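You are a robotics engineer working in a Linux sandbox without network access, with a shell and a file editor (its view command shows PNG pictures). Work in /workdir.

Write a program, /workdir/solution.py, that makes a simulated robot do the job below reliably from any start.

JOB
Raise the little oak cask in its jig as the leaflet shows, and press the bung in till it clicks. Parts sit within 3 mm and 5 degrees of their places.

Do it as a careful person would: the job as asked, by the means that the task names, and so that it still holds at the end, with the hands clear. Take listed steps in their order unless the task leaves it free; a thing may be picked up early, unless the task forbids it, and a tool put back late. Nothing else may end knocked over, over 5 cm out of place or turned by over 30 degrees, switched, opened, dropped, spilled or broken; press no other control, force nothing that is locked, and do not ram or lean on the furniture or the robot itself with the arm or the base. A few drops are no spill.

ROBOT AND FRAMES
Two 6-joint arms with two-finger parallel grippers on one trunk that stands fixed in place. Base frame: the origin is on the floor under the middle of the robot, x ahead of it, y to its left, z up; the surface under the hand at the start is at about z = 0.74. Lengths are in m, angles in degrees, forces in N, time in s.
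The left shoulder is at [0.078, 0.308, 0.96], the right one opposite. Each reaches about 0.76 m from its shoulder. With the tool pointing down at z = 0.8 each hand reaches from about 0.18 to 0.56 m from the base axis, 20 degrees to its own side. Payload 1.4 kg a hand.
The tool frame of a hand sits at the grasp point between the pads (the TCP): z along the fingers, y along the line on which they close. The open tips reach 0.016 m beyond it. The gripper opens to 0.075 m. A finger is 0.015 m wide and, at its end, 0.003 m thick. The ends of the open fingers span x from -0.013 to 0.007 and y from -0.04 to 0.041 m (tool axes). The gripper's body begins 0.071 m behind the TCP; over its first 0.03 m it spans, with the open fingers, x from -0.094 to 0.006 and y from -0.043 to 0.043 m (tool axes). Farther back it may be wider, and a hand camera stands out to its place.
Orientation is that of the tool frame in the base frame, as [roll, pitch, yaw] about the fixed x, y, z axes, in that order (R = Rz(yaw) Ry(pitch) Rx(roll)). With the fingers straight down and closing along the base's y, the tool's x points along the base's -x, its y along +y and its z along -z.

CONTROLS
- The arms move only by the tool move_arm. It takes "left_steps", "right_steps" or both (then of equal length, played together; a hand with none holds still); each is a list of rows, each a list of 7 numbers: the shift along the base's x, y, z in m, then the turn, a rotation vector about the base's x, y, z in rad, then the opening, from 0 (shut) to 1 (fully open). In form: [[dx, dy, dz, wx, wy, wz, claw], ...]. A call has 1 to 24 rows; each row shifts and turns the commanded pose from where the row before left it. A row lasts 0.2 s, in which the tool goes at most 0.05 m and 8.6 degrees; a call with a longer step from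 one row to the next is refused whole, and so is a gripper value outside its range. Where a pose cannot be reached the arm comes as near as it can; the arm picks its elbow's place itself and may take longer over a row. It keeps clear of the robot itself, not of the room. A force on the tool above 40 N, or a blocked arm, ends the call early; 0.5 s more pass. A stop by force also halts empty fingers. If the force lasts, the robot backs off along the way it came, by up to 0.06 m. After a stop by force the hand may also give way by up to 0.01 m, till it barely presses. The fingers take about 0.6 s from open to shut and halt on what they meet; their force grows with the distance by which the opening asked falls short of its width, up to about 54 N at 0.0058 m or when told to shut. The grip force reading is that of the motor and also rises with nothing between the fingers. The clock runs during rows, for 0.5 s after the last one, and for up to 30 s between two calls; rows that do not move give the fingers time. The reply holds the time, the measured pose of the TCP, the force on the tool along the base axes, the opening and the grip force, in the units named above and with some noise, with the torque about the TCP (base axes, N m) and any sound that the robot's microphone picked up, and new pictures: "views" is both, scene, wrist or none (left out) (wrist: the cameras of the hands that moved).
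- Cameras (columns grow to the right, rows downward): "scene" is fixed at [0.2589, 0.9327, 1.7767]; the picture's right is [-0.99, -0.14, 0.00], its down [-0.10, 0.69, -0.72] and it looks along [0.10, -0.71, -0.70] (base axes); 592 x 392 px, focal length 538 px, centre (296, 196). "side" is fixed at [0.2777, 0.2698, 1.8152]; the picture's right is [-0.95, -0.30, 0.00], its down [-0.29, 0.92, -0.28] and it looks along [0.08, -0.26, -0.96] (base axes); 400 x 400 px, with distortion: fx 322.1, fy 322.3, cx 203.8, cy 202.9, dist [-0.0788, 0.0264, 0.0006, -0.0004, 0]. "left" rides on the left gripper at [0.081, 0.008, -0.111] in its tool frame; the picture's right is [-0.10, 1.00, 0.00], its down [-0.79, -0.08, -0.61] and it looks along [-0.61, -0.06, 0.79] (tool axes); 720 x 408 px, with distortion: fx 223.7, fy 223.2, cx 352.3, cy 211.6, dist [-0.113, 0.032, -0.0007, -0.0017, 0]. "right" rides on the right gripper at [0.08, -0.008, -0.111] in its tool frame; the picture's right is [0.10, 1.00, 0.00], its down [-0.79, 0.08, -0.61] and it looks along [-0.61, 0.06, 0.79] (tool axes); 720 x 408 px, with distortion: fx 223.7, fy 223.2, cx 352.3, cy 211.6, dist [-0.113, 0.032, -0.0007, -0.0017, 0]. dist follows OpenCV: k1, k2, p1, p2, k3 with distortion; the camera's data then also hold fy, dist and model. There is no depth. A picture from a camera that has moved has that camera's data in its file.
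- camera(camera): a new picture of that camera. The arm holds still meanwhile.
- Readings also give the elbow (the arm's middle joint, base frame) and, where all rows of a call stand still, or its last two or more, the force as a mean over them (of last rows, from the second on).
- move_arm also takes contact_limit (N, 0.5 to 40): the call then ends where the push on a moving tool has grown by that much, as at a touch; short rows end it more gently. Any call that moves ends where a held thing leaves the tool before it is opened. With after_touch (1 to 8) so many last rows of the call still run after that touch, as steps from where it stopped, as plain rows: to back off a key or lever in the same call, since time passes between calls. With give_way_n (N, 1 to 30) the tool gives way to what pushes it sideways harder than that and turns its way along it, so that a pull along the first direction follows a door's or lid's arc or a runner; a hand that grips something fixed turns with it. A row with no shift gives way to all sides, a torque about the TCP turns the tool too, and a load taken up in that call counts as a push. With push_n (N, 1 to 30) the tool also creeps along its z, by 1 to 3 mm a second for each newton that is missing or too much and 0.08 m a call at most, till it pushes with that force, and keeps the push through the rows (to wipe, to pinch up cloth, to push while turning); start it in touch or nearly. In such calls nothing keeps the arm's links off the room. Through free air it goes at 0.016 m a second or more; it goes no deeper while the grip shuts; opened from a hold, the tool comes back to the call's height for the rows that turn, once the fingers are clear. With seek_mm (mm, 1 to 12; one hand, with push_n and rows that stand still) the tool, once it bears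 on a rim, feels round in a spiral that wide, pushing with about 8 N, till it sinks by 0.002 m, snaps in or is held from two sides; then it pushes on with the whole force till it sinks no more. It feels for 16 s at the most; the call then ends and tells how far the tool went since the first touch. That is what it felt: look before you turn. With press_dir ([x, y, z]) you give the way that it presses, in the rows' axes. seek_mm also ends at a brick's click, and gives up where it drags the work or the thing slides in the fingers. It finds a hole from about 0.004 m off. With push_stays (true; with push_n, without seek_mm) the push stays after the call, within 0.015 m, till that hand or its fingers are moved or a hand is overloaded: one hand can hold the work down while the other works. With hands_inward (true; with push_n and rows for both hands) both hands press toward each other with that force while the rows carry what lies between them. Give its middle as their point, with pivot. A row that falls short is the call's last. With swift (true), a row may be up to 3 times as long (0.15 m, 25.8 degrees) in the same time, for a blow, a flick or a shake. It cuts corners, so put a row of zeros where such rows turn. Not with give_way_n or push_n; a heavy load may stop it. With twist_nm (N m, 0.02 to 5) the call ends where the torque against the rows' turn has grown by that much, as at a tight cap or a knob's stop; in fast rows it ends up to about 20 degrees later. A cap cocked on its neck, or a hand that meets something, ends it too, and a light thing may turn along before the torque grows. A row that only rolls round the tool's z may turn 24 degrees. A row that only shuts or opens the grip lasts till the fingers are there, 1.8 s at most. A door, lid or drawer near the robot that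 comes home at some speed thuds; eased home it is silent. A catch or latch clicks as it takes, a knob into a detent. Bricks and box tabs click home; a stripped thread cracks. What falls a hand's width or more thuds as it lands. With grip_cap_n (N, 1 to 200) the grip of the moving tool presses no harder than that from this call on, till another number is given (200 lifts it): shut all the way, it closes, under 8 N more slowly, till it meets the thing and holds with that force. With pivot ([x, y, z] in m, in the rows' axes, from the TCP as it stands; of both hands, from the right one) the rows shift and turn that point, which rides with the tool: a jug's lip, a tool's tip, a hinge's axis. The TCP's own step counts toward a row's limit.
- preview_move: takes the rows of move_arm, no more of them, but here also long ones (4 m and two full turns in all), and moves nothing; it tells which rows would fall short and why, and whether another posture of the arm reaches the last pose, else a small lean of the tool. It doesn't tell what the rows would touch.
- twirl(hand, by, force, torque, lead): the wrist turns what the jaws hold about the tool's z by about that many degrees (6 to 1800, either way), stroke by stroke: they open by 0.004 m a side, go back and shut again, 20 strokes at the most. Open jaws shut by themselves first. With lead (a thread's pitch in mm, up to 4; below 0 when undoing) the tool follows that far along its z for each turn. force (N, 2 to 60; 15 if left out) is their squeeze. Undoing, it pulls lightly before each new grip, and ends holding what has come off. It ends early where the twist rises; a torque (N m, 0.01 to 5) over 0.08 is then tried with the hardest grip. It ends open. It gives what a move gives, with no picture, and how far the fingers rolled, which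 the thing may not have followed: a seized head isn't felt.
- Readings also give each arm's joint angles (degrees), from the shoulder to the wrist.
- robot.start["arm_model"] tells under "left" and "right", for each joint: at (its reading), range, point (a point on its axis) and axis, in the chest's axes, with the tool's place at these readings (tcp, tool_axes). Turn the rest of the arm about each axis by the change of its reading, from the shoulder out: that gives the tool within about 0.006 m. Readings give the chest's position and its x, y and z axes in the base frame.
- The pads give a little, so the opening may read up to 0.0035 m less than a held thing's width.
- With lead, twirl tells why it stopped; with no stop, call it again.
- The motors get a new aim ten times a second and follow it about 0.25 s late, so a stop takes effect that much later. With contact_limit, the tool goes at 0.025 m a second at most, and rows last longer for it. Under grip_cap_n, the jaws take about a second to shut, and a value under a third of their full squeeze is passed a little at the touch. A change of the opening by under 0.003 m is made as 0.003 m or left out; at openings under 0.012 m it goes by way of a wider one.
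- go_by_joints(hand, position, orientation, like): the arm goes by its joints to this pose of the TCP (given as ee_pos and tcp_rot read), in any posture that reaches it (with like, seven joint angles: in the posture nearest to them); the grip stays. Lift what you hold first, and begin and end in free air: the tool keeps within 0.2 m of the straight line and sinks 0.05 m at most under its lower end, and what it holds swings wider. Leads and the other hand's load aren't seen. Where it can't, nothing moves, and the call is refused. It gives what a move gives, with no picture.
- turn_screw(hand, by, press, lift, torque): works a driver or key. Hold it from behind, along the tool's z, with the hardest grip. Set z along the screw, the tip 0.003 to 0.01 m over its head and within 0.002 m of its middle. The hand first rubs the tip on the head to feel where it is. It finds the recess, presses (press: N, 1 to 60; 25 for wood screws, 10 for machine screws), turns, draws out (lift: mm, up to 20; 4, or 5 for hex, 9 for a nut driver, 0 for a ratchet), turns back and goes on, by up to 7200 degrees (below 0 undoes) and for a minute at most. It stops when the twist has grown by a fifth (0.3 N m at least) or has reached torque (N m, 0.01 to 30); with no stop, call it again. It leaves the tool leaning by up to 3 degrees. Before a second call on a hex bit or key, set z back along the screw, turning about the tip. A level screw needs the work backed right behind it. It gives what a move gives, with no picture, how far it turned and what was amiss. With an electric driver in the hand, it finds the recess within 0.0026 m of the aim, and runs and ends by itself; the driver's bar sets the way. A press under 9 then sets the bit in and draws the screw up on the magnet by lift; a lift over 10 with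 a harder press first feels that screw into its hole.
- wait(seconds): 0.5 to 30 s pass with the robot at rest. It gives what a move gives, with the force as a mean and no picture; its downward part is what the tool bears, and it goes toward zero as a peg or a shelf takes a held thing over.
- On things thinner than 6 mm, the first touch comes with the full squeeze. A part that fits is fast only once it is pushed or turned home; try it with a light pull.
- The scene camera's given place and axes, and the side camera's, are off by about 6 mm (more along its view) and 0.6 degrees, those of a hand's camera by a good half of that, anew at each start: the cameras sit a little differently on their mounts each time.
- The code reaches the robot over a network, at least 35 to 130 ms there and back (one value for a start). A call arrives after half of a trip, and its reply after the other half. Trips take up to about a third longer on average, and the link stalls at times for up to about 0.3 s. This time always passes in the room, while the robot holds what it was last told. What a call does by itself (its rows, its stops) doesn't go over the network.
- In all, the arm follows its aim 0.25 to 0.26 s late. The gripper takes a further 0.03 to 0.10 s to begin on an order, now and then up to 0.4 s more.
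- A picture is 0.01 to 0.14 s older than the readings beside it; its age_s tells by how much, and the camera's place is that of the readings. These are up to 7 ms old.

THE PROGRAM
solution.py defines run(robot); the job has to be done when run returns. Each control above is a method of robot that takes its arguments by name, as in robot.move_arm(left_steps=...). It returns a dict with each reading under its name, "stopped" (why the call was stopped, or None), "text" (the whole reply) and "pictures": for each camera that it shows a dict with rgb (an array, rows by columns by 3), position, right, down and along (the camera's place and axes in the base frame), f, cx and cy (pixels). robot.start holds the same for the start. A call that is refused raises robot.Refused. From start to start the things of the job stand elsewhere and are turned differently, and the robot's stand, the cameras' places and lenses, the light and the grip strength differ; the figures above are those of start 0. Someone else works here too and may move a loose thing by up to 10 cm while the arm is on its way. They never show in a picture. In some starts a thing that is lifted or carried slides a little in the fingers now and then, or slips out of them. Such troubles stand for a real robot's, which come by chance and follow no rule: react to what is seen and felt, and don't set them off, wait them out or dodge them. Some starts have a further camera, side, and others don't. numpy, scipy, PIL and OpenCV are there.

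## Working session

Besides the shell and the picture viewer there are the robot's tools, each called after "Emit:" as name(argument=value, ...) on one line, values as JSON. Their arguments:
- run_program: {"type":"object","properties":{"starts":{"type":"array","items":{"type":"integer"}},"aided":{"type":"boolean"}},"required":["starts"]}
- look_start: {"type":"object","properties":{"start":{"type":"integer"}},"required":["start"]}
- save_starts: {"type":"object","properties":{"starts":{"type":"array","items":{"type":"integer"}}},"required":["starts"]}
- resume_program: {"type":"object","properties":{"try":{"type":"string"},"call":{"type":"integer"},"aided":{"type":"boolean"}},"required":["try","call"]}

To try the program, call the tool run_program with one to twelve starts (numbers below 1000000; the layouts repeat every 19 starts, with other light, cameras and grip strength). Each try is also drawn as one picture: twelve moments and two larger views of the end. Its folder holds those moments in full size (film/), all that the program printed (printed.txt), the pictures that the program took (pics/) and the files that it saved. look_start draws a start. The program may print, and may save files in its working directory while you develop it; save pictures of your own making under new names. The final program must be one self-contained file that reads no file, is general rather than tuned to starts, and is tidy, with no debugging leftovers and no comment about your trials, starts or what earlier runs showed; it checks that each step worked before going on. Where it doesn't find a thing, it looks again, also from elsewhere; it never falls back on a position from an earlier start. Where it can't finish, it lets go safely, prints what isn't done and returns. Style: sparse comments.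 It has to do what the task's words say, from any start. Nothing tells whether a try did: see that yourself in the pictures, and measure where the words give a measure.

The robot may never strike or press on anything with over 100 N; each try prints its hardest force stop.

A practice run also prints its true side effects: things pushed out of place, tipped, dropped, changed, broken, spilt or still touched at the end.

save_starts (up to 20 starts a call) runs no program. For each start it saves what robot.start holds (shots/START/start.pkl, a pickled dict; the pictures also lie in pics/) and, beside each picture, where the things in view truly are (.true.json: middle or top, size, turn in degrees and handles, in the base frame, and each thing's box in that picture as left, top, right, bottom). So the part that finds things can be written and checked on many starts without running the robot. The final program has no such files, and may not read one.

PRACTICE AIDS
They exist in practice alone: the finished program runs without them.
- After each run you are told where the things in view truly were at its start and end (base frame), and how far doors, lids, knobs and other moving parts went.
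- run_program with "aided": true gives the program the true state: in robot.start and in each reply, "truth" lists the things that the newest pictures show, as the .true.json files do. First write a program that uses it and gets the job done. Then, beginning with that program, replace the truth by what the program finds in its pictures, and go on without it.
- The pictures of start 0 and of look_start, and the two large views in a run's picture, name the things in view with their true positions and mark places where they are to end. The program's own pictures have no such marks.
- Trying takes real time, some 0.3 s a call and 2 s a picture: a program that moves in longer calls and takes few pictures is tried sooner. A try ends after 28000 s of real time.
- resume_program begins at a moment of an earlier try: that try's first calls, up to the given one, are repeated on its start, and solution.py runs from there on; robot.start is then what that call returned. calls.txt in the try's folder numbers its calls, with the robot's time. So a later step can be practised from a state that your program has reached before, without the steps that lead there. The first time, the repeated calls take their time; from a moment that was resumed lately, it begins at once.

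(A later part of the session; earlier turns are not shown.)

```bash
cd /workdir && cat src/k_grip.py src/g_hand.py src/h_room.py
```

```text
class Ways:
    """Ways out of a seat: for each, a few poses of the thing from seated to free, and its drawback."""

    def __init__(self, poses, drawback=0):
        self.poses, self.drawback = np.array(poses), np.zeros(len(poses)) + drawback


def spins(*yaws):
    return [pose(R=turn('z', yaw)) for yaw in yaws]


def level_ways(poses, *heights):
    return Ways([[raised(T, h * MM) for h in heights] for T in poses])


def within(T, shift_mm, turn_deg):
    """Weights that make a miss of the given size along the axes of T count as one."""
    return both(T[:3, :3].T) / spread(shift_mm, turn_deg)[:, None]


def offset(seat, T):
    """Shift in mm and turn in degrees of a pose against its seat, along the seat's axes."""
    return gap(np.eye(4), inv(seat) @ T) / spread(1, 1)


def slant(seat, T):
    return np.degrees(np.arccos(min(seat[:3, 2] @ T[:3, 2], 1)))


def footing(thing):
    """The pose that a thing has in the fingers; they level a fallen one, and draw a racked stave upright."""
    T = thing.T
    level = pose((*T[:2, 3], TABLE_Z), turn('z', bearing(T)))
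    if thing.kind in FALLEN:
        return level
    lean = offset(level, T)[4]
    return T @ pose(R=turn('y', -lean)) if thing.kind == 'stave' and 2 < abs(lean) < 15 else T


class Hold:
    """How a kind of thing is held: the possible tool poses on it, the opening to come with, and the squeeze.

    The fingers may be leeway mm off in height, and go up to reserve mm deeper once they have lost such a thing.
    """

    def __init__(self, grips, drawback, opening, width, force, leeway=2, reserve=0):
        self.grips, self.drawback, self.leeway, self.reserve = np.array(grips), np.array(drawback), leeway, reserve
        self.opening, self.width, self.force = opening * MM, width * MM, force


class Handler(Mover):
    """Takes things up, sets them down and presses on them."""

    def effort(self, hand, seat, ways, grips, opening, points):
        """For each grip, the strain of the best of the ways, and which way that is."""
        cost = self.strain(hand, (seat @ ways.poses)[:, :, None] @ grips, opening, points).max(1)
        cost += ways.drawback[:, None]
        return cost.min(0), cost.argmin(0)

    def settle(self, hand, goal, tolerance, things, rounds=3):
        """Looks and trims till the held thing, or else the tool, is at goal()."""
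        for turns in range(rounds + 1):
            self.watch(hand, *things)
            if turns == rounds or not hand.trim(goal(), tolerance, hand.held.local if hand.held else np.eye(4)):
                return

    def convey(self, hand, T):
        """Moves the held thing straight to a pose."""
        hand.through(T @ inv(hand.held.local))
        if norm(gap(hand.held.T, T)[:3]) > 0.013:
            raise Setback('something is in the way')

    def lower(self, hand, goal, stairs, things=()):
        """Brings the held thing down to goal(stair) stair by stair, setting it right on each."""
        thing = hand.held
        for stair, tolerance, rounds in stairs:
            if norm(gap(thing.T, goal(stair))[:3]) > 0.014:
                self.convey(hand, goal(stair))
            self.settle(hand, lambda: goal(stair), within(goal(stair), tolerance, [1.3, 1.3, 2]), things, rounds)
            note('stair', stair, offset(goal(stair), thing.T), thing.seen)
            self.make_sure(hand)

    def shut(self, hand, thing, hold, force):
        hand.relax()
        hand.held, hand.hold, hand.lost = thing, hold, False
        hand.fingers(0, grip_cap_n=force)
        hand.fingers(0)

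    def take(self, hand, thing, way, grip, hold):
        """Grips a thing and lifts it along a way."""
        grip = raised(grip, -min(1.5 * hand.fumbles, hold.reserve) * MM)
        hand.opening = min(hold.opening + 2 * norm(((footing(thing) - thing.T) @ grip)[:3, 3]), OPEN)
        self.travel(hand, footing(thing) @ way[2] @ grip)
        self.watch(hand, thing)
        if thing.hidden:
            self.view(hand, thing.T[:3, 3], 0.2, 85)
            self.watch(hand, thing)
            self.travel(hand, footing(thing) @ way[2] @ grip)
        there = thing.seen > 0.4
        for T, tolerance, rounds in (way[1], [4, 4, 6], 1), (way[0], [1.8, 1.8, hold.leeway], 3):
            if not there:
                hand.through(footing(thing) @ way[2] @ grip)
                self.seek(hand, thing, thing.T[:3, 3])
                raise Setback('it has been moved')
            hand.through(footing(thing) @ T @ grip)
            self.settle(hand, lambda: footing(thing) @ T @ grip, within(thing.T, tolerance, 2.5), [thing], rounds)
            there = thing.seen > 0.4 or thing.hidden
        home = thing.home = footing(thing)
        miss = offset(hand.T, home @ way[0] @ grip) * [1, 0, 1, 0, 1, 0]
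        if norm(miss[:3]) > 2 + hold.leeway:
            hand.through(home @ way[2] @ grip)
            raise Setback('the fingers do not get to their place')
        self.shut(hand, thing, hold, hold.force)
        note('grip', thing.kind, miss, hand.width)
        thing.put(hand.T @ twist(miss * spread(1, 1)) @ inv(grip), np.zeros(6), hand)
        thing.shake(spread([1.5, 0.7, 1], [1.5, 1.5, 2]))
        if not self.grips(hand):
            raise Setback('the fingers have missed it')
        lifted = home @ way[1] @ inv(thing.local)
        for _ in range(3):
            hand.through(lifted)
            self.check(hand)
            firm = offset(thing.T, hand.T)[2] - grip[2, 3] / MM < 1.5 + hold.leeway
            if firm and offset(home @ way[1], thing.T)[2] > -12:
                hand.through(home @ way[2] @ inv(thing.local))
                return
            note('jam', firm, offset(home, thing.T))
            if not firm:
                hand.fumbles += hold.reserve > 0
                break
            # It is cocked: bring its top back over its foot.
            lifted = pose(-thing.T[:3, 2] * (1, 1, 0) * grip[2, 3]) @ lifted
        hand.through(home @ way[0] @ inv(thing.local))
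        self.release(hand, spread(2, 2))
        hand.through(home @ way[2] @ grip)
        raise Setback('it is jammed, or barely in the fingers')

    def check(self, hand):
        thing = hand.held
        thing.shake(spread(0.5, 1))
        self.watch(hand)
        note('held', thing.kind, thing.seen, thing.shown, hand.width, gap(np.eye(4), inv(thing.local)) / spread(1, 1))
        self.make_sure(hand)

    def grips(self, hand):
        return not hand.lost and abs(hand.width - hand.hold.width) < 0.0035

    def holds(self, hand):
        return self.grips(hand) and (hand.held.seen > 0.35 or hand.held.hidden)

    def make_sure(self, hand):
        if not self.holds(hand):
            raise Setback('it is not in the fingers as it should be')

    def release(self, hand, sigma):
        thing = hand.held
        for _ in range(3):
            with suppress(Halted):
                hand.relax()
                hand.fingers(hand.hold.opening)
                break
        hand.held = None
        thing.put(thing.T, sigma, follows=thing.motion())

    def touch(self, spot, yaws, things):
        """Sets the shut fingertips just above a spot, given by spot(), and returns the hand."""
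        tips = np.array([grasp(np.zeros(3), yaw, lean, 0) for yaw, lean in box(yaws, range(15, 66, 5))])
        ways, hands = level_ways(spins(0), 5, 30), [h for h in (self.left, self.right) if not h.held]
        cost = np.array([self.effort(h, pose(spot()), ways, tips, 0, self.obstacles())[0] for h in hands])
        if cost.min() == np.inf:
            raise Failed('a part that has to be pressed is out of reach')
        hand, tip = hands[cost.min(1).argmin()], tips[cost.min(0).argmin()]
        note('touch', hand.name, cost.min(), np.degrees(np.arccos(-tip[2, 2])))
        self.park(hand.mate)
        hand.fingers(0, grip_cap_n=54)
        self.travel(hand, raised(pose(spot()), 0.025) @ tip)
        self.watch(hand, *things)
        hand.through(raised(pose(spot()), 0.006) @ tip)
        self.settle(hand, lambda: raised(pose(spot()), 0.003) @ tip, within(np.eye(4), [1, 1, 2.5], 4), things, 2)
        return hand
SAG = np.array([0, 0.04, 0, 0.22, 0.18, 0])
LONGEST_TAP = np.array([1, 0.8, 0.9, 1, 1.2, 1.5])
STIFFNESS, LONGEST_LEAD, WRIST_LEAD = np.radians([80, 80, 80, 10, 10, 10]), 10.5, 8.5
SLOP = np.array([0.09, 0.07, 0.07, 0.1, 0.08, 0.1])


class Hand(Arm):
    """An arm whose true place is learnt from its camera: joint offsets, sag, its stand and the camera's seat."""

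    def __init__(self, robot, name, est):
        super().__init__(robot, name)
        self.est, self.held, self.fumbles = est, None, 0
        self.mount = inv(self.aim) @ camera_pose(robot.start['pictures'][name])
        self.offset, self.sag, self.slop, self.stand, self.tip, self.seat = (est.add(np.array(sigma)) for sigma in (
            [0.6, 0.9, 0.6, 3, 1.5, 3], [0, 0.04, 0.06, 0.15, 0.12, 0], SLOP,
            spread([13, 4, 5], [0.3, 0.8, 0]), spread(1, 0), spread(2.6, 0.3)))
        cube = apply(self.mount, box((-0.012, 0.012), (-0.012, 0.012), (-0.024, 0)))
        self.body = BODY + [Solid(cube)]

    def read(self, reply):
        before = self.motor
        super().read(reply)
        moved = np.maximum(np.abs(self.motor - before) - 0.1, 0)
        self.est.fade(self.slop, np.exp(-moved / 15 - moved.sum() / 60 - 0.01), SLOP)

    def errors(self):
        """What is to be added to the joint angles, and the poses that go before and after the chain."""
        x, foot = self.est.x, pose(self.chain.point[0])
        angles = x[self.offset] + x[self.slop] + (SAG + x[self.sag]) * self.torque(self.q)
        return angles, foot @ twist(x[self.stand]) @ inv(foot), twist(x[self.tip])

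    def tool(self, q=None):
        angles, before, after = self.errors()
        return before @ self.chain.fk((self.q if q is None else q) + angles) @ after

    T = property(tool)

    def solve(self, T):
        angles, before, after = self.errors()
        return self.chain.ik(inv(before) @ T @ inv(after)) - angles

    def camera(self):
        return self.tool() @ self.mount @ twist(self.est.x[self.seat])

    def motion(self):
        """How the tool moves with each estimated value."""
        J, T = np.zeros((6, len(self.est.x))), self.tool()
        angles, before, _ = self.errors()
        joints = at_origin(before[:3, 3]) @ both(before[:3, :3]) @ self.chain.jacobian(self.q + angles, np.zeros(3))
        J[:, self.offset] = J[:, self.slop] = joints
        J[:, self.sag] = joints * self.torque(self.q)
        J[:, self.stand], J[:, self.tip] = at_origin(self.chain.point[0]), at_origin(T[:3, 3]) @ both(T[:3, :3])
        return J

    def camera_motion(self):
        J, T = self.motion(), self.camera()
        J[:, self.seat] = at_origin(T[:3, 3]) @ both(T[:3, :3])
        return J

    def through(self, *poses, step=0.008, **options):
        """Goes along straight lines from pose to pose, in rows of about that length."""
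        path = []
        for a, b in zip((self.tool(),) + poses, poses):
            v = gap(a, b)
            path += list(self.solve(nudge(a, v * eased(int(max(norm(v[:3]) / step, norm(v[3:]) / 0.04)) + 2)[:, None])))
        if self.chain.margin(np.array(path)).min() < 0.3:
            raise Halted('a pose was out of reach')
        self.follow(path, **options)

    def rise(self, height):
        """Goes straight up, tipping the tool away from the shoulder as far as the arm's reach calls for."""
        side = np.cross(self.T[:3, 3] - self.chain.point[0], (0, 0, 1))
        tools = nudge(raised(self.T, height), np.outer(np.radians(range(0, 25, 2)), np.r_[0, 0, 0, side / norm(side)]))
        q = self.solve(tools)
        self.through(tools[np.argmax((self.chain.margin(q) > 1) & (q[:, 2] > 28))])

    def bear(self, posture, at, force):
        """Presses down at a point: the shoulder drives, and the other joints keep their posture and take their share.

        What is too much for the wrist is taken off it by pushing a little ahead as well.
        """
        angles, before, _ = self.errors()
        leads = np.degrees(self.chain.jacobian(self.q + angles, apply(inv(before), at))[:3]) / STIFFNESS
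        share, ahead = -force * leads[2], (at - self.chain.point[0])[:2] @ leads[:2]
        share -= ahead / ahead[3] * max(share[3] - WRIST_LEAD, 0)
        shoulder = np.eye(6)[1]
        aim = np.where(shoulder, self.motor, posture) + self.lead(self.motor, shoulder * (force > 0)) + share
        self.send([np.clip(aim, self.motor - LONGEST_LEAD, self.motor + LONGEST_LEAD)] * 3)

    def trim(self, goal, weights, at=np.eye(4), tries=7):
        """Taps the joints till the weighted miss of a frame that rides with the tool is below one.

        Returns the number of taps.
        """
        choices = (np.arange(1, 64)[:, None] >> np.arange(6)) & 1
        for taps in range(tries):
            miss = gap(self.T @ at, goal)
            if norm(miss[:3]) > 0.014 or norm(miss[3:]) > np.radians(4):
                self.through(goal @ inv(at))
                return taps + 1
            miss = weights @ miss
            J = weights @ self.chain.jacobian(self.q, (self.chain.fk(self.q) @ at)[:3, 3])
            A = J * choices[:, None]
            steps = np.linalg.solve(A.transpose(0, 2, 1) @ A + 0.2 * np.eye(6), (miss @ A)[..., None])[..., 0]
            scatter = choices * (SCATTER + 0.15 * np.abs(steps)) * norm(J, axis=0)
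            left = norm(miss - steps @ J.T, axis=1)
            cost = np.where(left < 0.75 * norm(miss), left ** 2 + 0.5 * (scatter ** 2).sum(1), np.inf)
            if norm(miss) < 1 or cost.min() == np.inf:
                return taps
            step = steps[cost.argmin()] * choices[cost.argmin()]
            self.tap(step / max(np.abs(step / LONGEST_TAP).max(), 1))
        return tries


def eased(count):
    t = np.linspace(0, 1, count + 1)[1:]
    return 0.5 * t + 0.5 * t * t * (3 - 2 * t)
class Solid:
    """A convex piece of the hand or of what it holds, in the tool's frame."""

    def __init__(self, points):
        hull = ConvexHull(points)
        self.corners = hull.points[hull.vertices]
        self.planes = np.unique(hull.equations.round(5), axis=0).astype('f4')
        self.middle = self.corners.mean(0)
        self.size = norm(self.corners - self.middle, axis=1).max()

    def distance(self, tools, points, far, floor):
        """How far it is from the floor and from the points at each pose of the tool; below zero it cuts them."""
        out = np.minimum((tools[:, 2, :3] @ self.corners.T).min(1) + tools[:, 2, 3] - floor, far)
        middle = tools[:, :3, :3] @ self.middle + tools[:, :3, 3]
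        i, j = np.nonzero(cdist(middle, points) < self.size + far)
        local = np.einsum('nab,na->nb', tools[i, :3, :3], points[j] - tools[i, :3, 3])
        np.minimum.at(out, i, (local @ self.planes[:, :3].T + self.planes[:, 3]).max(1))
        return out


def finger_solids(width, first=0):
    outline = finger_outline(width)
    return [Solid(outline[a:b].reshape(-1, 3) * (1, side, 1)) for a, b in [(0, 3), (2, 4), (3, 5)][first:]
            for side in (1, -1)]


BODY = [Solid(box(*np.array(spans) * MM)) for spans in [
    ((-94, 13), (-57, 57), (-105, -57)), ((-82, -6), (-40, 40), (-215, -105)), ((-10, 88), (-14, 14), (-127, -111))]]


def crust(things):
    """Points on the things, about 5 mm apart, for the hand to keep clear of."""
    points = np.vstack([apply(t.T, t.mesh.dots) for t in things] + [np.zeros((1, 3))])
    return points[points[:, 2] > TABLE_Z + 0.006]


def clearance(solids, tools, points, far=0.03, floor=TABLE_Z):
    tools = np.reshape(tools, (-1, 4, 4))
    return np.min([s.distance(tools, points, far, floor) for s in solids], 0)


def skeleton(chain, q):
    """Points along the forearm, the hand and its camera."""
    T, joints, _ = chain.frames(q)
    ends = [joints[..., 2, :], joints[..., 3, :]] + [T[..., :3, :3] @ p + T[..., :3, 3] for p in np.array(
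        [(-0.044, 0, -0.19), (-0.044, 0, -0.08), (0, 0, -0.02), (0.05, 0, -0.118)])]
    return np.stack([a + (b - a) * t for a, b in zip(ends, ends[1:]) for t in (0.25, 0.5, 0.75, 1)], -2)


def between(a, b, step):
    n = int(np.ceil(np.abs(b - a).max() / step)) + 1
    return a + (b - a) * np.linspace(0, 1, n + 1)[1:, None]
```

```bash
cd /workdir && cat src/f_track.py src/e_kit.py src/a_math.py; cat exp/askew.py exp/last.py exp/devrun.py go.sh mk.py
```

```text
def at_origin(p):
    """Turns a shift and turn about the point p into the same motion about the origin."""
    A = np.eye(6)
    A[:3, 3:] = np.cross(p, np.eye(3)).T
    return A


def both(R):
    return np.kron(np.eye(2), R)


class Filter:
    """Everything that is estimated, as one vector with its covariance."""

    def __init__(self):
        self.x, self.P = np.zeros(0), np.zeros((0, 0))

    def add(self, sigma):
        n, k = len(self.x), len(sigma)
        self.x, self.P = np.pad(self.x, (0, k)), np.pad(self.P, (0, k))
        self.reset(slice(n, n + k), sigma)
        return slice(n, n + k)

    def reset(self, at, sigma, follows=0):
        """Begins some values anew; their errors may follow those of the others."""
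        A = np.eye(len(self.x))
        A[at] = follows
        self.x[at], self.P = 0, A @ self.P @ A.T
        self.loosen(at, sigma)

    def loosen(self, at, sigma):
        self.P[at, at] += np.diag(np.square(sigma))

    def fade(self, at, keep, sigma):
        self.x[at] *= keep
        self.P[at] *= keep[:, None]
        self.P[:, at] *= keep
        self.loosen(at, sigma * np.sqrt(1 - keep ** 2))


class Thing:
    """A part or fixture. Its pose is kept in the frame of what carries it: a hand, the jig or else the room."""

    def __init__(self, est, kind, T, sigma):
        self.est, self.kind, self.mesh = est, kind, MESH[kind]
        self.rest, self.carrier, self.play, self.at = T, None, None, est.add(sigma)
        self.seen, self.shown = 0.0, 0

    @property
    def held(self):
        return isinstance(self.carrier, Arm)

    @property
    def hidden(self):
        return self.shown < 10

    @property
    def frame(self):
        return self.carrier.T if self.carrier else np.eye(4)

    @property
    def local(self):
        return nudge(self.rest, self.est.x[self.at])

    @property
    def T(self):
        return self.frame @ self.local

    def put(self, T, sigma, carrier=None, follows=None):
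        """Sets the pose; its error may follow the motion of something in the room."""
        A = 0 if follows is None else inv(at_origin(T[:3, 3])) @ follows
        self.carrier, self.play = carrier, None
        self.rest = inv(self.frame) @ T
        self.est.reset(self.at, sigma, A)

    def seat(self, T, play, carrier):
        """Takes it to lie in a seat, which it can leave only by the given play."""
        self.put(T, play, carrier)
        self.play = play

    def shake(self, sigma):
        """Allows for its having moved: about its origin, or while it is held about the pads and the tool's axes."""
        B = at_origin(-self.local[:3, 3] * self.held) * sigma
        self.est.P[self.at, self.at] += B @ B.T

    def stir(self):
        """Allows for what it may have done between two pictures."""
        if self.play is not None:
            self.est.fade(self.at, np.full(6, 0.9), self.play)
        else:
            self.shake(spread(0.15, 0.3) if self.held else spread([0.4, 0.4, 0.1], 0.3))

    def motion(self):
        J = self.carrier.motion() if self.carrier else np.zeros((6, len(self.est.x)))
        J[:, self.at] = at_origin(self.T[:3, 3]) @ both(self.frame[:3, :3])
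        return J


class Fingers:
    kind = 'fingers'

    def __init__(self, hand):
        self.mesh, self.T, self.motion = hand_mesh(hand.width), hand.tool(), hand.motion


def pixel_gradient(lens, camera, points, T):
    """How far each edge point moves along its normal for a small motion of its body."""
    X = apply(T, points['X'])
    P = apply(inv(camera), X)
    uv = lens.pixels(P)
    G = np.stack([((lens.pixels(P + 1e-6 * e) - uv) * points['normal']).sum(1) for e in camera[:3, :3]], 1) / 1e-6
    return np.c_[G, np.cross(X, G)], ((uv - points['uv']) * points['normal']).sum(1)


def suit(tone, uv, normal, step, beside):
    return likeness(sample(tone, uv + beside * normal) - sample(tone, uv - beside * normal), step).mean(-1)


def hunt(picture, camera, mesh, start, half, step=0.003, few=50):
    """The best shift of a mesh on a level plane, up to half each way, and how well it suits the picture there."""
    points = Scene(picture.lens, camera, [(mesh, start)]).outline(0)
    if len(points['X']) < 12:
        return 0.0, start
    points = select(points, np.linspace(0, len(points['X']) - 1, few).astype(int))
    span = np.arange(-half, half + step / 2, step)
    shifts = box(span, span, [0])
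    X = apply(inv(camera) @ start, points['X']) + (shifts @ camera[:3, :3])[:, None]
    merit = suit(picture.tone, picture.lens.pixels(X.astype('f4')), points['normal'], points['step'], 2)
    return merit.max(), pose(shifts[merit.argmax()]) @ start


def search(est, hand, picture, things, others=()):
    """Moves the estimate, as far as the first thing's place is in doubt, to where the edges suit the picture best."""
    camera, rng = hand.camera(), np.random.default_rng(0)
    scene = Scene(picture.lens, camera, [(b.mesh, b.T) for b in list(things) + list(others)])
    motions = [thing.motion() - hand.camera_motion() for thing in things]
    w, U = np.linalg.eigh(motions[0] @ est.P @ motions[0].T)
    basis = est.P @ motions[0].T @ U / np.sqrt(w + 1e-12)
    found = []
    for i, (thing, J) in enumerate(zip(things, motions)):
        points = scene.outline(i, 4.0)
        X = apply(thing.T, points['X'])
        shifts = [J[:3] @ b + np.cross(J[3:] @ b, X) for b in basis.T]
        found.append((apply(inv(camera), X), np.stack(shifts, 1) @ camera[:3, :3], points['normal'], points['step']))
    X, shifts, normal, step = map(np.concatenate, zip(*found))
    if len(X) < 10:
        return 0.0
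    tries, width = np.zeros((1, 6)), 1.3
    for count, beside, few in ((3000, 4, 120), (1200, 3, 200), (600, 2, 300), (300, 1.5, 300)):
        k = slice(None, None, len(X) // few + 1)
        tries = np.r_[tries, tries[rng.integers(len(tries), size=count)] + width * rng.normal(size=(count, 6))]
        uv = picture.lens.pixels(X[k] + np.tensordot(tries, shifts[k], (1, 1)))
        tone = cv2.GaussianBlur(picture.tone, (0, 0), beside / 3)
        merit = suit(tone, uv, normal[k], step[k], beside) - 0.002 * (tries ** 2).sum(1)
        tries, width = tries[np.argsort(-merit)[:count // 60]], width * 0.35
    est.x = est.x + basis @ tries[0]
    return merit.max()


def align(est, hand, picture, things, others=(), rough=False):
    """Corrects the estimate so that the things' edges lie on the picture's; the others only hide them."""
    x0, P = est.x.copy(), est.P
    if rough:
        search(est, hand, picture, things, others)
    for limit in (7, 4, 2.5, 2):
        bodies = list(things) + list(others)
        camera = hand.camera()
        scene = Scene(picture.lens, camera, [(b.mesh, b.T) for b in bodies])
        found = []
        for i, thing in enumerate(things):
            points = scene.outline(i)
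            thing.shown, thing.seen = len(points['X']), 0.0
            if thing.shown > 5:
                J = thing.motion() - hand.camera_motion()
                G = pixel_gradient(picture.lens, camera, points, thing.T)[0]
                doubt = np.sqrt(np.percentile(np.einsum('ni,ij,nj->n', G, J @ P @ J.T, G), 80))
                reach = min(limit, 2 + 2.5 * doubt)
                offset, suits = picture.edges(points, reach)
                matches = np.minimum(2 * suits, 1) * (np.abs(offset) < 1.3)
                thing.seen, top = np.average(matches, weights=points['border'] + 0.1), points['X'][:, 2] > 0.138
                if thing.kind == 'stave' and isinstance(thing.carrier, Thing) and top.sum() > 5:
                    # In the ring, its neighbours' edges may pass for its sides, but not for its top.
                    thing.seen = min(thing.seen, matches[top].mean() + 0.25)
                found.append((thing, J, G, offset, suits * np.where(points['lone'], 1, 0.3), reach))
        step, total = np.zeros(len(x0)), np.zeros_like(P)
        for scale in (0.7, 0.4, 0.3):
            total, pull = np.zeros_like(P), np.zeros(len(x0))
            for thing, J, G, offset, weight, reach in found:
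                w = weight / (1 + ((offset - G @ (J @ step)) / (scale * reach)) ** 2) ** 2 / (0.5 + 0.15 * reach) ** 2
                A = at_origin(thing.T[:3, 3]) * spread(0.12, 0.1)
                H = G.T @ (G * w[:, None])
                soften = inv(np.eye(6) + H @ A @ A.T)
                total += J.T @ soften @ H @ J
                pull += J.T @ soften @ G.T @ (w * offset)
            step = np.linalg.solve(np.eye(len(x0)) + P @ total, P @ pull + x0 - est.x)
        est.x = est.x + step
    after = np.linalg.solve(np.eye(len(x0)) + P @ total, P)
    est.P = (after + after.T) / 2
JIG_HEIGHT, STAVE_HEIGHT, RING, PITCH, RACK_FLOOR = np.array([16, 140, 47, 56, 8]) * MM


def round_thing(profile, stuff, n=48):
    return lathe(np.array(profile) * MM, stuff, n)


def prism(outline, ys, stuff):
    return loft([[(x * MM, y * MM, z * MM) for x, z in outline] for y in ys], stuff)


def jig_mesh():
    post = [(73, 0), (73, 46), (64, 46), (60.4, 40), (60.4, 36), (58, 36), (58, 12), (55.4, 6), (55.4, 0)]
    posts = [moved(prism(post, (-6, 6), GREEN), pose(R=turn('z', a))) for a in range(45, 360, 90)]
    plate = [(0.1, -4), (15.5, -4), (16.4, 0), (78, 0), (78, -15.8), (0.1, -15.8)]
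    return Mesh(round_thing(plate, GREEN, 64), *posts)


def rack_piece(count):
    half = count * 28 + 3.4
    channel = [(-18.8, 0), (18.8, 0), (18.8, 49.3), (8.4, 49.3), (8.4, 8), (-8.4, 8), (-8.4, 49.3), (-18.8, 49.3)]
    return prism(channel, np.linspace(-half, half, 2 * count), GREEN)


def rack_slots(count):
    return [pose((0.0013, (k - (count - 1) / 2) * PITCH, RACK_FLOOR), turn('z', 180)) for k in range(count)]


def stave_piece():
    """The origin is the middle of the foot; x points out of the cask."""
    half = [(0, 51, 2), (8, 51, 0), (15.8, 51, 0), (15.85, 53.4, 0), (33, 55.8, 0), (50, 56.2, 0), (50.05, 58.4, 0)]
    levels = half + [(70, 59.7, 0)] + [(140 - z, outer, inset) for z, outer, inset in half[::-1]]
    rings = []
    for z, outer, inset in levels:
        arcs = [(r, a * (19.9 - np.degrees(inset / r))) for r, way in ((outer, 1), (42.7, -1))
                for a in way * np.linspace(-1, 1, 5)]
        rings.append([polar(r * MM, a) + (-RING, 0, z * MM) for r, a in arcs])
    return loft(rings, [OAK] * 5 + [CHAR] * 4 + [OAK])


def hoop_mesh(radius, height, stuff):
    return Mesh(round_thing([(radius - 1.7, 0), (radius, 0), (radius, height), (radius - 1.7, height)], stuff))


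def finger_outline(width):
    # Rows: height, back edge, front edge, inner face, outer face.
    levels = np.array([(16, -3.8, 7, 0.1, 2.7), (4, -13.8, 7.2, 0, 4.5), (-15, -30, 7.6, 0.8, 8.3),
                       (-35, -47.4, 8, 1.7, 16.4), (-57, -86, 8.4, 2.6, 24.9)]) * MM
    return np.array([[(a, i, z), (b, i, z), (b, o, z), (a, o, z)] for z, a, b, i, o in levels]) + (0, width / 2, 0)


def hand_mesh(width):
    finger = finger_outline(width) - (0.0014, 0, 0.0023)
    y = 0.032 + max(width / 2, 0.025)
    body = [[(-0.094, -y, z), (0.013, -y, z), (0.013, y, z), (-0.094, y, z)] for z in (-0.13, -0.052)]
    return Mesh(loft(finger, FINGER), loft(finger * (1, -1, 1), FINGER), loft(body, HIDDEN))


MESH = {
    'jig': jig_mesh(),
    'stave': Mesh(stave_piece(), creases=False),
    'long rack': Mesh(rack_piece(5)),
    'short rack': Mesh(rack_piece(4)),
    'small hoop': hoop_mesh(54, 16, BLACK),
    'large hoop': hoop_mesh(59, 14, STEEL),
    'bottom': Mesh(round_thing([(0.1, 0), (14, 0), (14, 8.5), (42, 8.5), (42, 18), (39.3, 20.7), (0.1, 20.7)], OAK),
                   prism([(-7.8, 20.7), (7.8, 20.7), (7.8, 34), (-7.8, 34)], (-31.6, 31.6), OAK)),
    'head': Mesh(round_thing([(11.6, 0), (39.3, 0), (42, 2.7), (42, 8), (52.5, 8), (52.5, 13.6), (51.2, 15.1),
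                              (19.7, 15.1), (19.7, 29), (11.6, 29)], OAK)),
    'bung': Mesh(round_thing([(0.1, 0), (8.55, 0), (10.3, 4.7), (10.3, 14.1), (13.6, 14.1), (13.6, 26), (11.3, 28),
                              (0.1, 28)], RED, 24), creases=False),
}
# How a part may lie when it has fallen over: its kind, and its pose on the table with its top towards y.
FALLEN = {'stave on its back': ('stave', pose((0, -0.07, 0.0127), turn('yz', (90, 90)))),
          'stave on its face': ('stave', pose((0, -0.07, 0.0069), turn('zyz', (180, 90, 90)))),
          'bung on its side': ('bung', pose((0, -0.02, 0.0136), turn('yz', (90, 90))))}
MESH.update({form: Mesh((apply(T, MESH[kind].V), MESH[kind].F, MESH[kind].stuff), creases=False)
             for form, (kind, T) in FALLEN.items()})
SLOTS = {'long rack': rack_slots(5), 'short rack': rack_slots(4)}
STOCKED = Mesh(rack_piece(4), *[moved(stave_piece(), T) for T in rack_slots(4)])
from contextlib import suppress
from copy import copy
from itertools import product

import cv2
import numpy as np
from scipy.optimize import linear_sum_assignment
from scipy.sparse.csgraph import dijkstra
from scipy.spatial import ConvexHull
from scipy.spatial.distance import cdist
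from scipy.spatial.transform import Rotation as Rot

MM = 0.001
inv = np.linalg.inv
norm = np.linalg.norm


def pose(p=(0, 0, 0), R=np.eye(3)):
    T = np.zeros(np.broadcast_shapes(np.shape(p)[:-1], np.shape(R)[:-2]) + (4, 4))
    T[..., :3, :3], T[..., :3, 3], T[..., 3, 3] = R, p, 1
    return T


def turn(axis, deg):
    return Rot.from_euler(axis, deg, degrees=True).as_matrix()


def apply(T, X):
    return np.asarray(X) @ T[:3, :3].T + T[:3, 3]


def twist(v):
    return pose(v[..., :3], Rot.from_rotvec(v[..., 3:]).as_matrix())


def gap(A, B):
    """Shift and rotation vector, in the outer frame, that take pose A to pose B."""
    return np.r_[B[:3, 3] - A[:3, 3], Rot.from_matrix(B[:3, :3] @ A[:3, :3].T).as_rotvec()]


def nudge(T, v):
    return pose(T[..., :3, 3] + v[..., :3], Rot.from_rotvec(v[..., 3:]).as_matrix() @ T[..., :3, :3])


def spread(shift_mm, turn_deg):
    return np.r_[np.broadcast_to(shift_mm, 3) * MM, np.radians(np.broadcast_to(turn_deg, 3))]


def raised(T, dz):
    return pose((0, 0, dz)) @ T


def downward(yaw, lean=0):
    """Tool axes with the fingers down, leaning towards the heading yaw."""
    return turn('yz', [180 - lean, yaw])


def bearing(T):
    return np.degrees(np.arctan2(T[1, 0], T[0, 0]))


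def wrap(deg):
    return (deg + 180) % 360 - 180


def polar(r, deg):
    return np.array([r * np.cos(np.radians(deg)), r * np.sin(np.radians(deg)), 0])


def box(*spans):
    """All combinations of the values."""
    return np.stack(np.meshgrid(*spans, indexing='ij'), -1).reshape(-1, len(spans))
# practice only: parts are let go beside their seats, once each, to try the recovery
_lower=Cooper.lower;ASKEW={};ARNG=[None]
def lower(self,hand,goal,stairs,things=()):
    if ARNG[0] is None: ARNG[0]=np.random.default_rng(int(abs(self.left.robot.start['left_ee_pos'][0])*1e4)+SEED)
    n=len(self.fitted);rng=ARNG[0]
    if n in WHICH and n not in ASKEW and hand.held.kind!='stave' and rng.uniform()>PROB[n]: ASKEW[n]=1
    if n in WHICH and n not in ASKEW and hand.held.kind!='stave':
        ASKEW[n]=1;lo,hi,up=WHICH[n];T=hand.held.T.copy();a=rng.uniform(0,360);d=rng.uniform(lo,hi)
        base=self.jig.T[:3,3]+(0,0,up*MM)+polar(d*MM,a);G=pose(base,turn('z',bearing(T)+(rng.choice([-6,6]) if n==1 else 0)))
        _lower(self,hand,lambda u:raised(G,u*MM),[(10,[2,2,3],1),(0,[1,1,1.5],1)],things);note('inject',hand.held.kind,d,a)
        hand.fingers(hand.hold.opening);hand.lost=True;raise Halted('injected drop')
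    _lower(self,hand,goal,stairs,things)
Cooper.lower=lower;SEED=0
WHICH={0:(7,14,52),1:(0,1,2),2:(4,9,50),12:(9,15,145),13:(4,9,145),14:(3,7,145)}
PROB={0:0,1:0,2:.5,12:.5,13:.6,14:.6}
# practice only: the last stave is aimed beside its gap
_lower=Cooper.lower;LERR=[None]
def lower(self,hand,goal,stairs,things=()):
    if hand.held.kind=='stave' and len(self.ring)==8 and stairs[0][0]==0:
        if LERR[0] is None:
            rng=np.random.default_rng(int(abs(self.left.robot.start['left_ee_pos'][0])*1e4));LERR[0]=rng.choice([-1,-1,1])*rng.uniform(5,9);note('inject',LERR[0])
        return _lower(self,hand,lambda u:pose((0,-LERR[0]*MM,0))@goal(u),stairs,things)
    _lower(self,hand,goal,stairs,things)
Cooper.lower=lower
import pickle,time,sys,types,traceback,os
np.set_printoptions(precision=1,suppress=True,linewidth=250)
LOG=[];NOTE=[];SHOTS=[];BASE=[0]
RESUME=None;UNTIL=99
def note(*a):
    NOTE.append((BASE[0]+len(LOG),)+a);open('notes.txt','a').write(' '.join([str(BASE[0]+len(LOG))]+['%.4g'%v if isinstance(v,float) else str(v) for v in a])+'\n')
def logged(robot):
    def wrap_(f):
        def g(**k):
            r=f(**k);LOG.append((k,{a:b for a,b in r.items() if a not in('pictures','text') }));return r
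        return g
    robot.move_arm=wrap_(robot.move_arm)
_update=Bench.update
def update(self,hand,picture,things,rough=False):
    _update(self,hand,picture,things,rough)
    SHOTS.append((BASE[0]+len(LOG),hand.name,hand.camera(),hand.tool(),hand.width,[(t.kind,t.T,t.seen,t.shown,t.held) for t in self.things+[t for t in things if t not in self.things]]))
Bench.update=update
_tap=Arm.tap;TAPS=[]
def tap(self,change):
    q,m=self.q,self.motor;_tap(self,change);TAPS.append((BASE[0]+len(LOG),self.name,q,change,self.q-q,self.motor-m))
Arm.tap=tap
_regain=Bench.regain
def regain(self,hand,picture,thing,sigma,guess=None):
    _regain(self,hand,picture,thing,sigma,guess)
    SHOTS.append((BASE[0]+len(LOG),hand.name,hand.camera(),hand.tool(),hand.width,[(t.kind,t.T,t.seen,t.shown,t.held) for t in self.things]))
Bench.regain=regain
class Un(pickle.Unpickler):
    def find_class(s,m,n): return globals()[n] if n in globals() and m.split('.')[0] not in('numpy','builtins','scipy') else super().find_class(m,n)
    def persistent_load(s,k): return s.robot if k=='robot' else s.robot.start if k=='reply' else MESH[k]
def save(job,robot,name):
    if not hasattr(sys.modules.get(__name__),'Cooper'): sys.modules[__name__]=types.SimpleNamespace(**globals())
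    class P(pickle.Pickler):
        def persistent_id(s,o):
            if o is robot: return 'robot'
            if o is job.left.reply or o is job.right.reply: return 'reply'
            if isinstance(o,Mesh): return next((k for k,m in MESH.items() if m is o),None)
    P(open(name,'wb')).dump((BASE[0]+len(LOG),job))
def run(robot):
    logged(robot);first=0
    if RESUME:
        u=Un(open(f'/workdir/runs/{RESUME[0]}/state{RESUME[1]}.pkl','rb'));u.robot=robot;BASE[0],job=u.load();first=RESUME[1]
    else: job=Cooper(robot)
    try:
        for k,(f,a) in enumerate([(job.attempt,s) for s in STEPS]):
            if first<=k<UNTIL:
                save(job,robot,f'state{k}.pkl');note('STEP',k,a[1:2],round(time.process_time()));f(*a)
            elif k==UNTIL: save(job,robot,f'state{k}.pkl');note('STEP',k)
    except Exception as e:
        save(job,robot,'state99.pkl');note('FAIL',repr(e),[(f.name,f.lineno) for f in traceback.extract_tb(e.__traceback__)][1:]);print(k,repr(e))
    finally:
        if UNTIL==99: job.withdraw()
        pickle.dump((SHOTS,LOG,NOTE),open('log.pkl','wb'));pickle.dump(TAPS,open('taps.pkl','wb'))
#!/bin/bash
# go.sh [UNTIL] [run step]
python3 mk.py abcdefghijklmnopq exp/devrun.py
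[ -n "$1" ] && sed -i "s/UNTIL=99/UNTIL=$1/" solution.py
[ -n "$2" ] && sed -i "s/RESUME=None/RESUME=('$2',$3)/" solution.py && grep "STEP $3\b" runs/$2/notes.txt
python3 -c "import ast;ast.parse(open('solution.py').read())"
import sys,glob
# mk.py letters extra files...
fs=[f for f in sorted(glob.glob('src/*.py')) if f[4] in sys.argv[1]]+sys.argv[2:]
open('solution.py','w').write('\n\n'.join(open(f).read() for f in fs))
```

```bash
cd /workdir && cat t29.py see.py; ls runs | tail -30; export OMP_NUM_THREADS=1; python3 t29.py 045 | cut -c1-220; for d in runs/045_start*; do awk '/STEP 10 /,/STEP 12 /' $d/notes.txt | grep -E "plan|way" | cut -c1-170 | head -6; echo; done | head -50
```

```text
from see import *
np.set_printoptions(precision=1,suppress=True,linewidth=220)
for f in sorted(glob.glob('runs/'+sys.argv[1]+'*')):
    r=f[5:]
    try: S,L,N=shots(r)
    except Exception as e: continue
    st={x[2]:x[0] for x in N if x[1]=='STEP'};out=[]
    for k in range(3,14):
        if k in st:
            n=max(j for j in S if j<=st[k]);s=S[n];x=[x for x in true(L,n) if 'bottom' in x['name']]
            t=next(t for t in s[5] if t[0]=='bottom');j=next(t for t in s[5] if t[0]=='jig')
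            out.append('%4s/%4.1f'%('%d'%((x[0]['yaw']+180)%180-90) if x else '-',(bearing(t[1])+90)%180-90))
    print(r.ljust(12),'jig %.1f'%bearing(j[1]),*out)
# see.py run calls [focus kind[:dz] | -] [f] [cols] [nodraw]
from zv import *
class Un(pickle.Unpickler):
    robot=None
    def find_class(s,m,n): return globals()[n] if n in globals() and m.split('.')[0] not in('numpy','builtins','scipy') else super().find_class(m,n)
    def persistent_load(s,k): return None if k in('robot','reply') else MESH[k]
def folder(r): return sorted(glob.glob(f'runs/{r}*'))[0]
def state(r,k): return Un(open(f'{folder(r)}/state{k}.pkl','rb')).load()[1]
def shots(r):
    S,L,N=pickle.load(open(folder(r)+'/log.pkl','rb'));return {s[0]:s for s in S if len(s[5])>1},L,N
def picture(r,n,h,S=None):
    fs=sorted(glob.glob(f'{folder(r)}/pics/*_{h}.png'),key=lambda f:int(os.path.basename(f).split('_')[0]))[1:];ns=[k for k in S if S[k][1]==h];return pic(fs[len(fs)-len(ns)+ns.index(n)])
def true(L,n,base=0):
    t=L[n-1-base][1].get('truth') or [];return t['things'] if isinstance(t,dict) else t
MID={'stave':(.004,0,.07),'bung':(0,0,.014),'head':(0,0,.0145),'bottom':(0,0,.017),'small hoop':(0,0,.008),'large hoop':(0,0,.007)}
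def error(L,s,t):
    c=apply(t[1],MID[t[0]]);m=[x for x in true(L,s[0]) if t[0] in x['name']]
    if not m: return np.full(3,np.nan),None
    x=min(m,key=lambda x:norm(c-x['centre']));return (c-x['centre'])*1000,x
def bodies(s):
    th=[]
    for k,T,*_ in s[5]: th.append(Still(MESH[k],T));th[-1].kind=k
    f=Still(hand_mesh(s[4]),s[3]);f.kind='fingers';return th+[f]
def rounded(v):
    v=np.array(v,float)[...,:6];return np.concatenate([v[...,:3].round(4),np.radians(np.degrees(v[...,3:]).round(2))],-1)
if __name__=='__main__':
    a=sys.argv+[None]*5;r=a[1];S,L,N=shots(r);ims=[];cols=int(a[5] or 3)
    for n in eval('['+a[2]+']'):
        n=max(k for k in S if k<=n);s=S[n];p=picture(r,n,s[1],S);th=bodies(s)
        if a[3] in(None,'-'):
            sc=Scene(Lens(p),s[2],[(t.mesh,t.T) for t in th])
            for i,t in enumerate(th): t.points=sc.outline(i)
            im=overlay(p,th[:-1],1.0)
        else:
            k,_,d=a[3].partition(':');T=s[3] if k=='tool' else next(t[1] for t in s[5] if t[4]) if k=='held' else min((t[1] for t in s[5] if t[0].startswith(k)),key=lambda T:norm((T-s[3])[:3,3]))
            d=eval(d or '0');im=zoomed(p,s[2],th,apply(T,np.array(d if np.ndim(d) else (0,0,d))*MM),float(a[4] or 700),draw=not a[6])
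        cv2.putText(im,str(n),(4,16),0,.6,(0,255,0),2);ims.append(im)
    grid(ims,cols)
044_start104
044_start105
044_start106
044_start107
044_start108
044_start109
044_start116
044_start119
045_start110
045_start111
045_start112
045_start113
045_start114
045_start115
045_start116
045_start117
045_start118
045_start120
046_start124
046_start125
046_start126
046_start127
046_start128
046_start129
046_start130
046_start131
046_start132
046_start133
046_start134
046_start135
045_start110 jig -0.4   -2/-1.6   -2/-1.6   -3/-3.1   -4/-3.9   -4/-4.1   -4/-4.4   -4/-3.8   -4/-4.1   -4/-3.3   -5/-3.3   -5/-0.9
045_start111 jig -0.1    1/ 0.3    1/ 0.9    1/ 0.4    0/ 0.1    0/-0.3    0/ 0.4    0/ 1.2    0/-0.0    1/ 1.0    2/ 0.3    2/ 0.0
045_start112 jig 0.2   -2/-1.3   -2/-0.9   -2/-1.8   -2/-1.7   -4/-2.8   -4/-3.3   -4/-2.7   -3/-2.8   -2/-1.1   -2/-1.3   -2/-0.0
045_start113 jig 0.2    0/ 0.3    0/ 0.4    0/ 1.4    1/ 0.5    0/ 0.5    1/ 0.5    1/-0.1    0/ 0.6    0/ 0.9   -1/-0.4   -1/ 0.1
045_start114 jig 0.5    0/ 0.7    0/ 0.8   -1/-0.6   -1/ 0.0   -1/ 0.2   -1/-0.1    0/ 0.3    0/ 0.8    0/ 1.1   -1/-0.7   -1/ 0.3
045_start115 jig 0.1   -1/-0.5   -1/-0.9    1/ 0.4    0/ 0.8   -1/-0.9    0/-0.1    0/-2.2    2/ 2.1    2/ 1.6    0/-0.6    0/-0.0
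045_start116 jig 0.3    0/ 0.2    0/ 0.6    1/ 1.3    1/ 1.5    1/ 1.4    1/ 1.0    1/ 0.5    1/ 1.0    1/ 1.3    3/ 2.2    3/ 0.7
045_start117 jig 0.4    1/ 0.6    1/ 1.3    0/ 0.1    0/ 0.3    0/ 0.4    0/ 0.4   -1/-3.7    0/ 0.7   -1/ 0.5   -1/-0.6   -2/ 0.2
045_start118 jig 0.1    0/-0.2    0/ 0.1   -1/-0.9   -1/-0.6   -2/-1.3   -1/-1.8   -2/-3.6   -2/-2.3   -4/-2.5   -6/-3.7   -3/-0.2
045_start120 jig -0.4    0/-0.2    0/-0.0   -2/-2.1   -2/-1.9   -3/-2.8   -3/-2.7   -1/-4.3   -1/-1.2   -1/-1.5   -1/-2.0   -3/-1.1
418 plan 0.5669 left stave [509.8  88.4] lean 38 [ 0.  -1.5  0. ]
438 way [0.] [0.4 0.  0. ] [ 0.3 -0.  -3.7] [  0.   0. -11.] [63.8 60.4 49.2]
466 plan 0.4509 right stave [ 507.5 -252.5] lean 26 [ 0.  -1.2  0. ]
482 way [0.1] [-0.4  0.   0. ] [-0.3 -0.   3.7] [-0.6  6.  11. ] [56.8 52.1 52.4]

470 plan 0.3771 left stave [508.4 146.1] lean 35 [ 0.  -1.5  0. ]
484 way [0.1] [0.4 0.  0. ] [ 1.4 -0.  -3.7] [  7.   -0.7 -11. ] [51.1 51.4 62.6]
521 plan 0.3197 right stave [ 508.1 -194.2] lean 38 [ 0.  -1.5  0. ]
539 way [0.] [-0.4  0.   0. ] [-0.3 -0.   3.7] [ 0.  0. 11.] [81.4 77.9 68. ]

387 plan 0.5193 left stave [503.6 203.6] lean 35 [ 0.  -1.5  0. ]
400 way [0.1] [0.4 0.  0. ] [ 1.4 -0.  -3.7] [  7.   -0.7 -11. ] [54.3 54.4 64.8]
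432 plan 0.3738 right stave [ 505.4 -247.9] lean 29 [0.  1.5 0. ]
445 way [0.] [-0.4  0.   0. ] [-0.3 -0.   3.7] [ 0.  0. 11.] [67.6 63.6 51.6]

428 plan 0.5078 left stave [504.1  96. ] lean 35 [ 0.  -1.5  0. ]
445 way [0.1] [0.4 0.  0. ] [ 1.4 -0.  -3.7] [  7.   -0.7 -11. ] [53.7 53.9 64.4]
478 plan 0.3784 right stave [ 505.1 -243.8] lean 29 [0.  1.5 0. ]
491 way [0.] [-0.4  0.   0. ] [-0.3 -0.   3.7] [ 0.  0. 11.] [66.7 62.8 51. ]

413 plan 0.9771 left stave [510.6 265. ] lean 38 [0.  1.8 0. ]
429 way [0.1] [0.4 0.  0. ] [ 1.4 -0.  -3.7] [  7.   -0.7 -11. ] [49.4 49.7 61.3]
471 plan 0.4214 right stave [ 515.6 -242.8] lean 32 [0.  1.5 0. ]
484 way [0.] [-0.4  0.   0. ] [-0.3 -0.   3.7] [ 0.  0. 11.] [71.6 67.7 56.4]

420 plan 0.5331 left stave [505.9  91. ] lean 35 [ 0.  -1.5  0. ]
433 way [0.1] [0.4 0.  0. ] [ 1.4 -0.  -3.7] [  7.   -0.7 -11. ] [50.  50.3 62. ]
469 plan 0.4012 right stave [ 506.1 -248.5] lean 29 [0.  1.5 0. ]
482 way [0.] [-0.4  0.   0. ] [-0.3 -0.   3.7] [ 0.  0. 11.] [67.8 63.7 51.5]

419 plan 0.718 left stave [504.9 264. ] lean 35 [ 0.  -1.2  0. ]
432 way [0.1] [0.4 0.  0. ] [ 1.4 -0.  -3.7] [  7.   -0.7 -11. ] [49.1 49.3 60.8]
459 plan 0.342 right stave [ 507.4 -243.9] lean 29 [ 0.  -1.5  0. ]
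472 way [0.] [-0.4  0.   0. ] [-0.3 -0.   3.7] [ 0.  0. 11.] [68.2 64.3 52.9]

432 plan 0.5058 left stave [506.4 150.5] lean 35 [ 0.  -1.5  0. ]
453 way [0.1] [0.4 0.  0. ] [ 1.4 -0.  -3.7] [  7.   -0.7 -11. ] [51.7 52.  62.9]
485 plan 0.368 right stave [ 509.2 -244.8] lean 29 [0.  1.5 0. ]
498 way [0.] [-0.4  0.   0. ] [-0.3 -0.   3.7] [ 0.  0. 11.] [67.8 63.9 52.3]

513 plan 0.685 left stave [511.1 189.6] lean 35 [ 0.  -1.2  0. ]
529 plan 0.6986 left stave [508.  191.2] lean 35 [ 0.  -1.2  0. ]
552 plan 0.6807 left stave [508.5 194.8] lean 35 [ 0.  -1.2  0. ]
566 way [0.1] [0.4 0.  0. ] [ 1.4 -0.  -3.7] [  7.   -0.7 -11. ] [54.7 54.6 64.3]
601 plan 0.3666 right stave [ 511.4 -191.5] lean 38 [ 0.  -1.5  0. ]
617 way [0.] [-0.4  0.   0. ] [-0.3 -0.   3.7] [ 0.  0. 11.] [82.4 78.7 68.5]

470 plan 0.7701 left stave [509.8 255.5] lean 35 [ 0.  -1.2  0. ]
487 way [0.1] [0.4 0.  0. ] [ 1.4 -0.  -3.7] [  7.   -0.7 -11. ] [47.5 47.6 59.4]
525 plan 0.3728 right stave [ 506.  -251.8] lean 29 [0.  1.5 0. ]
```

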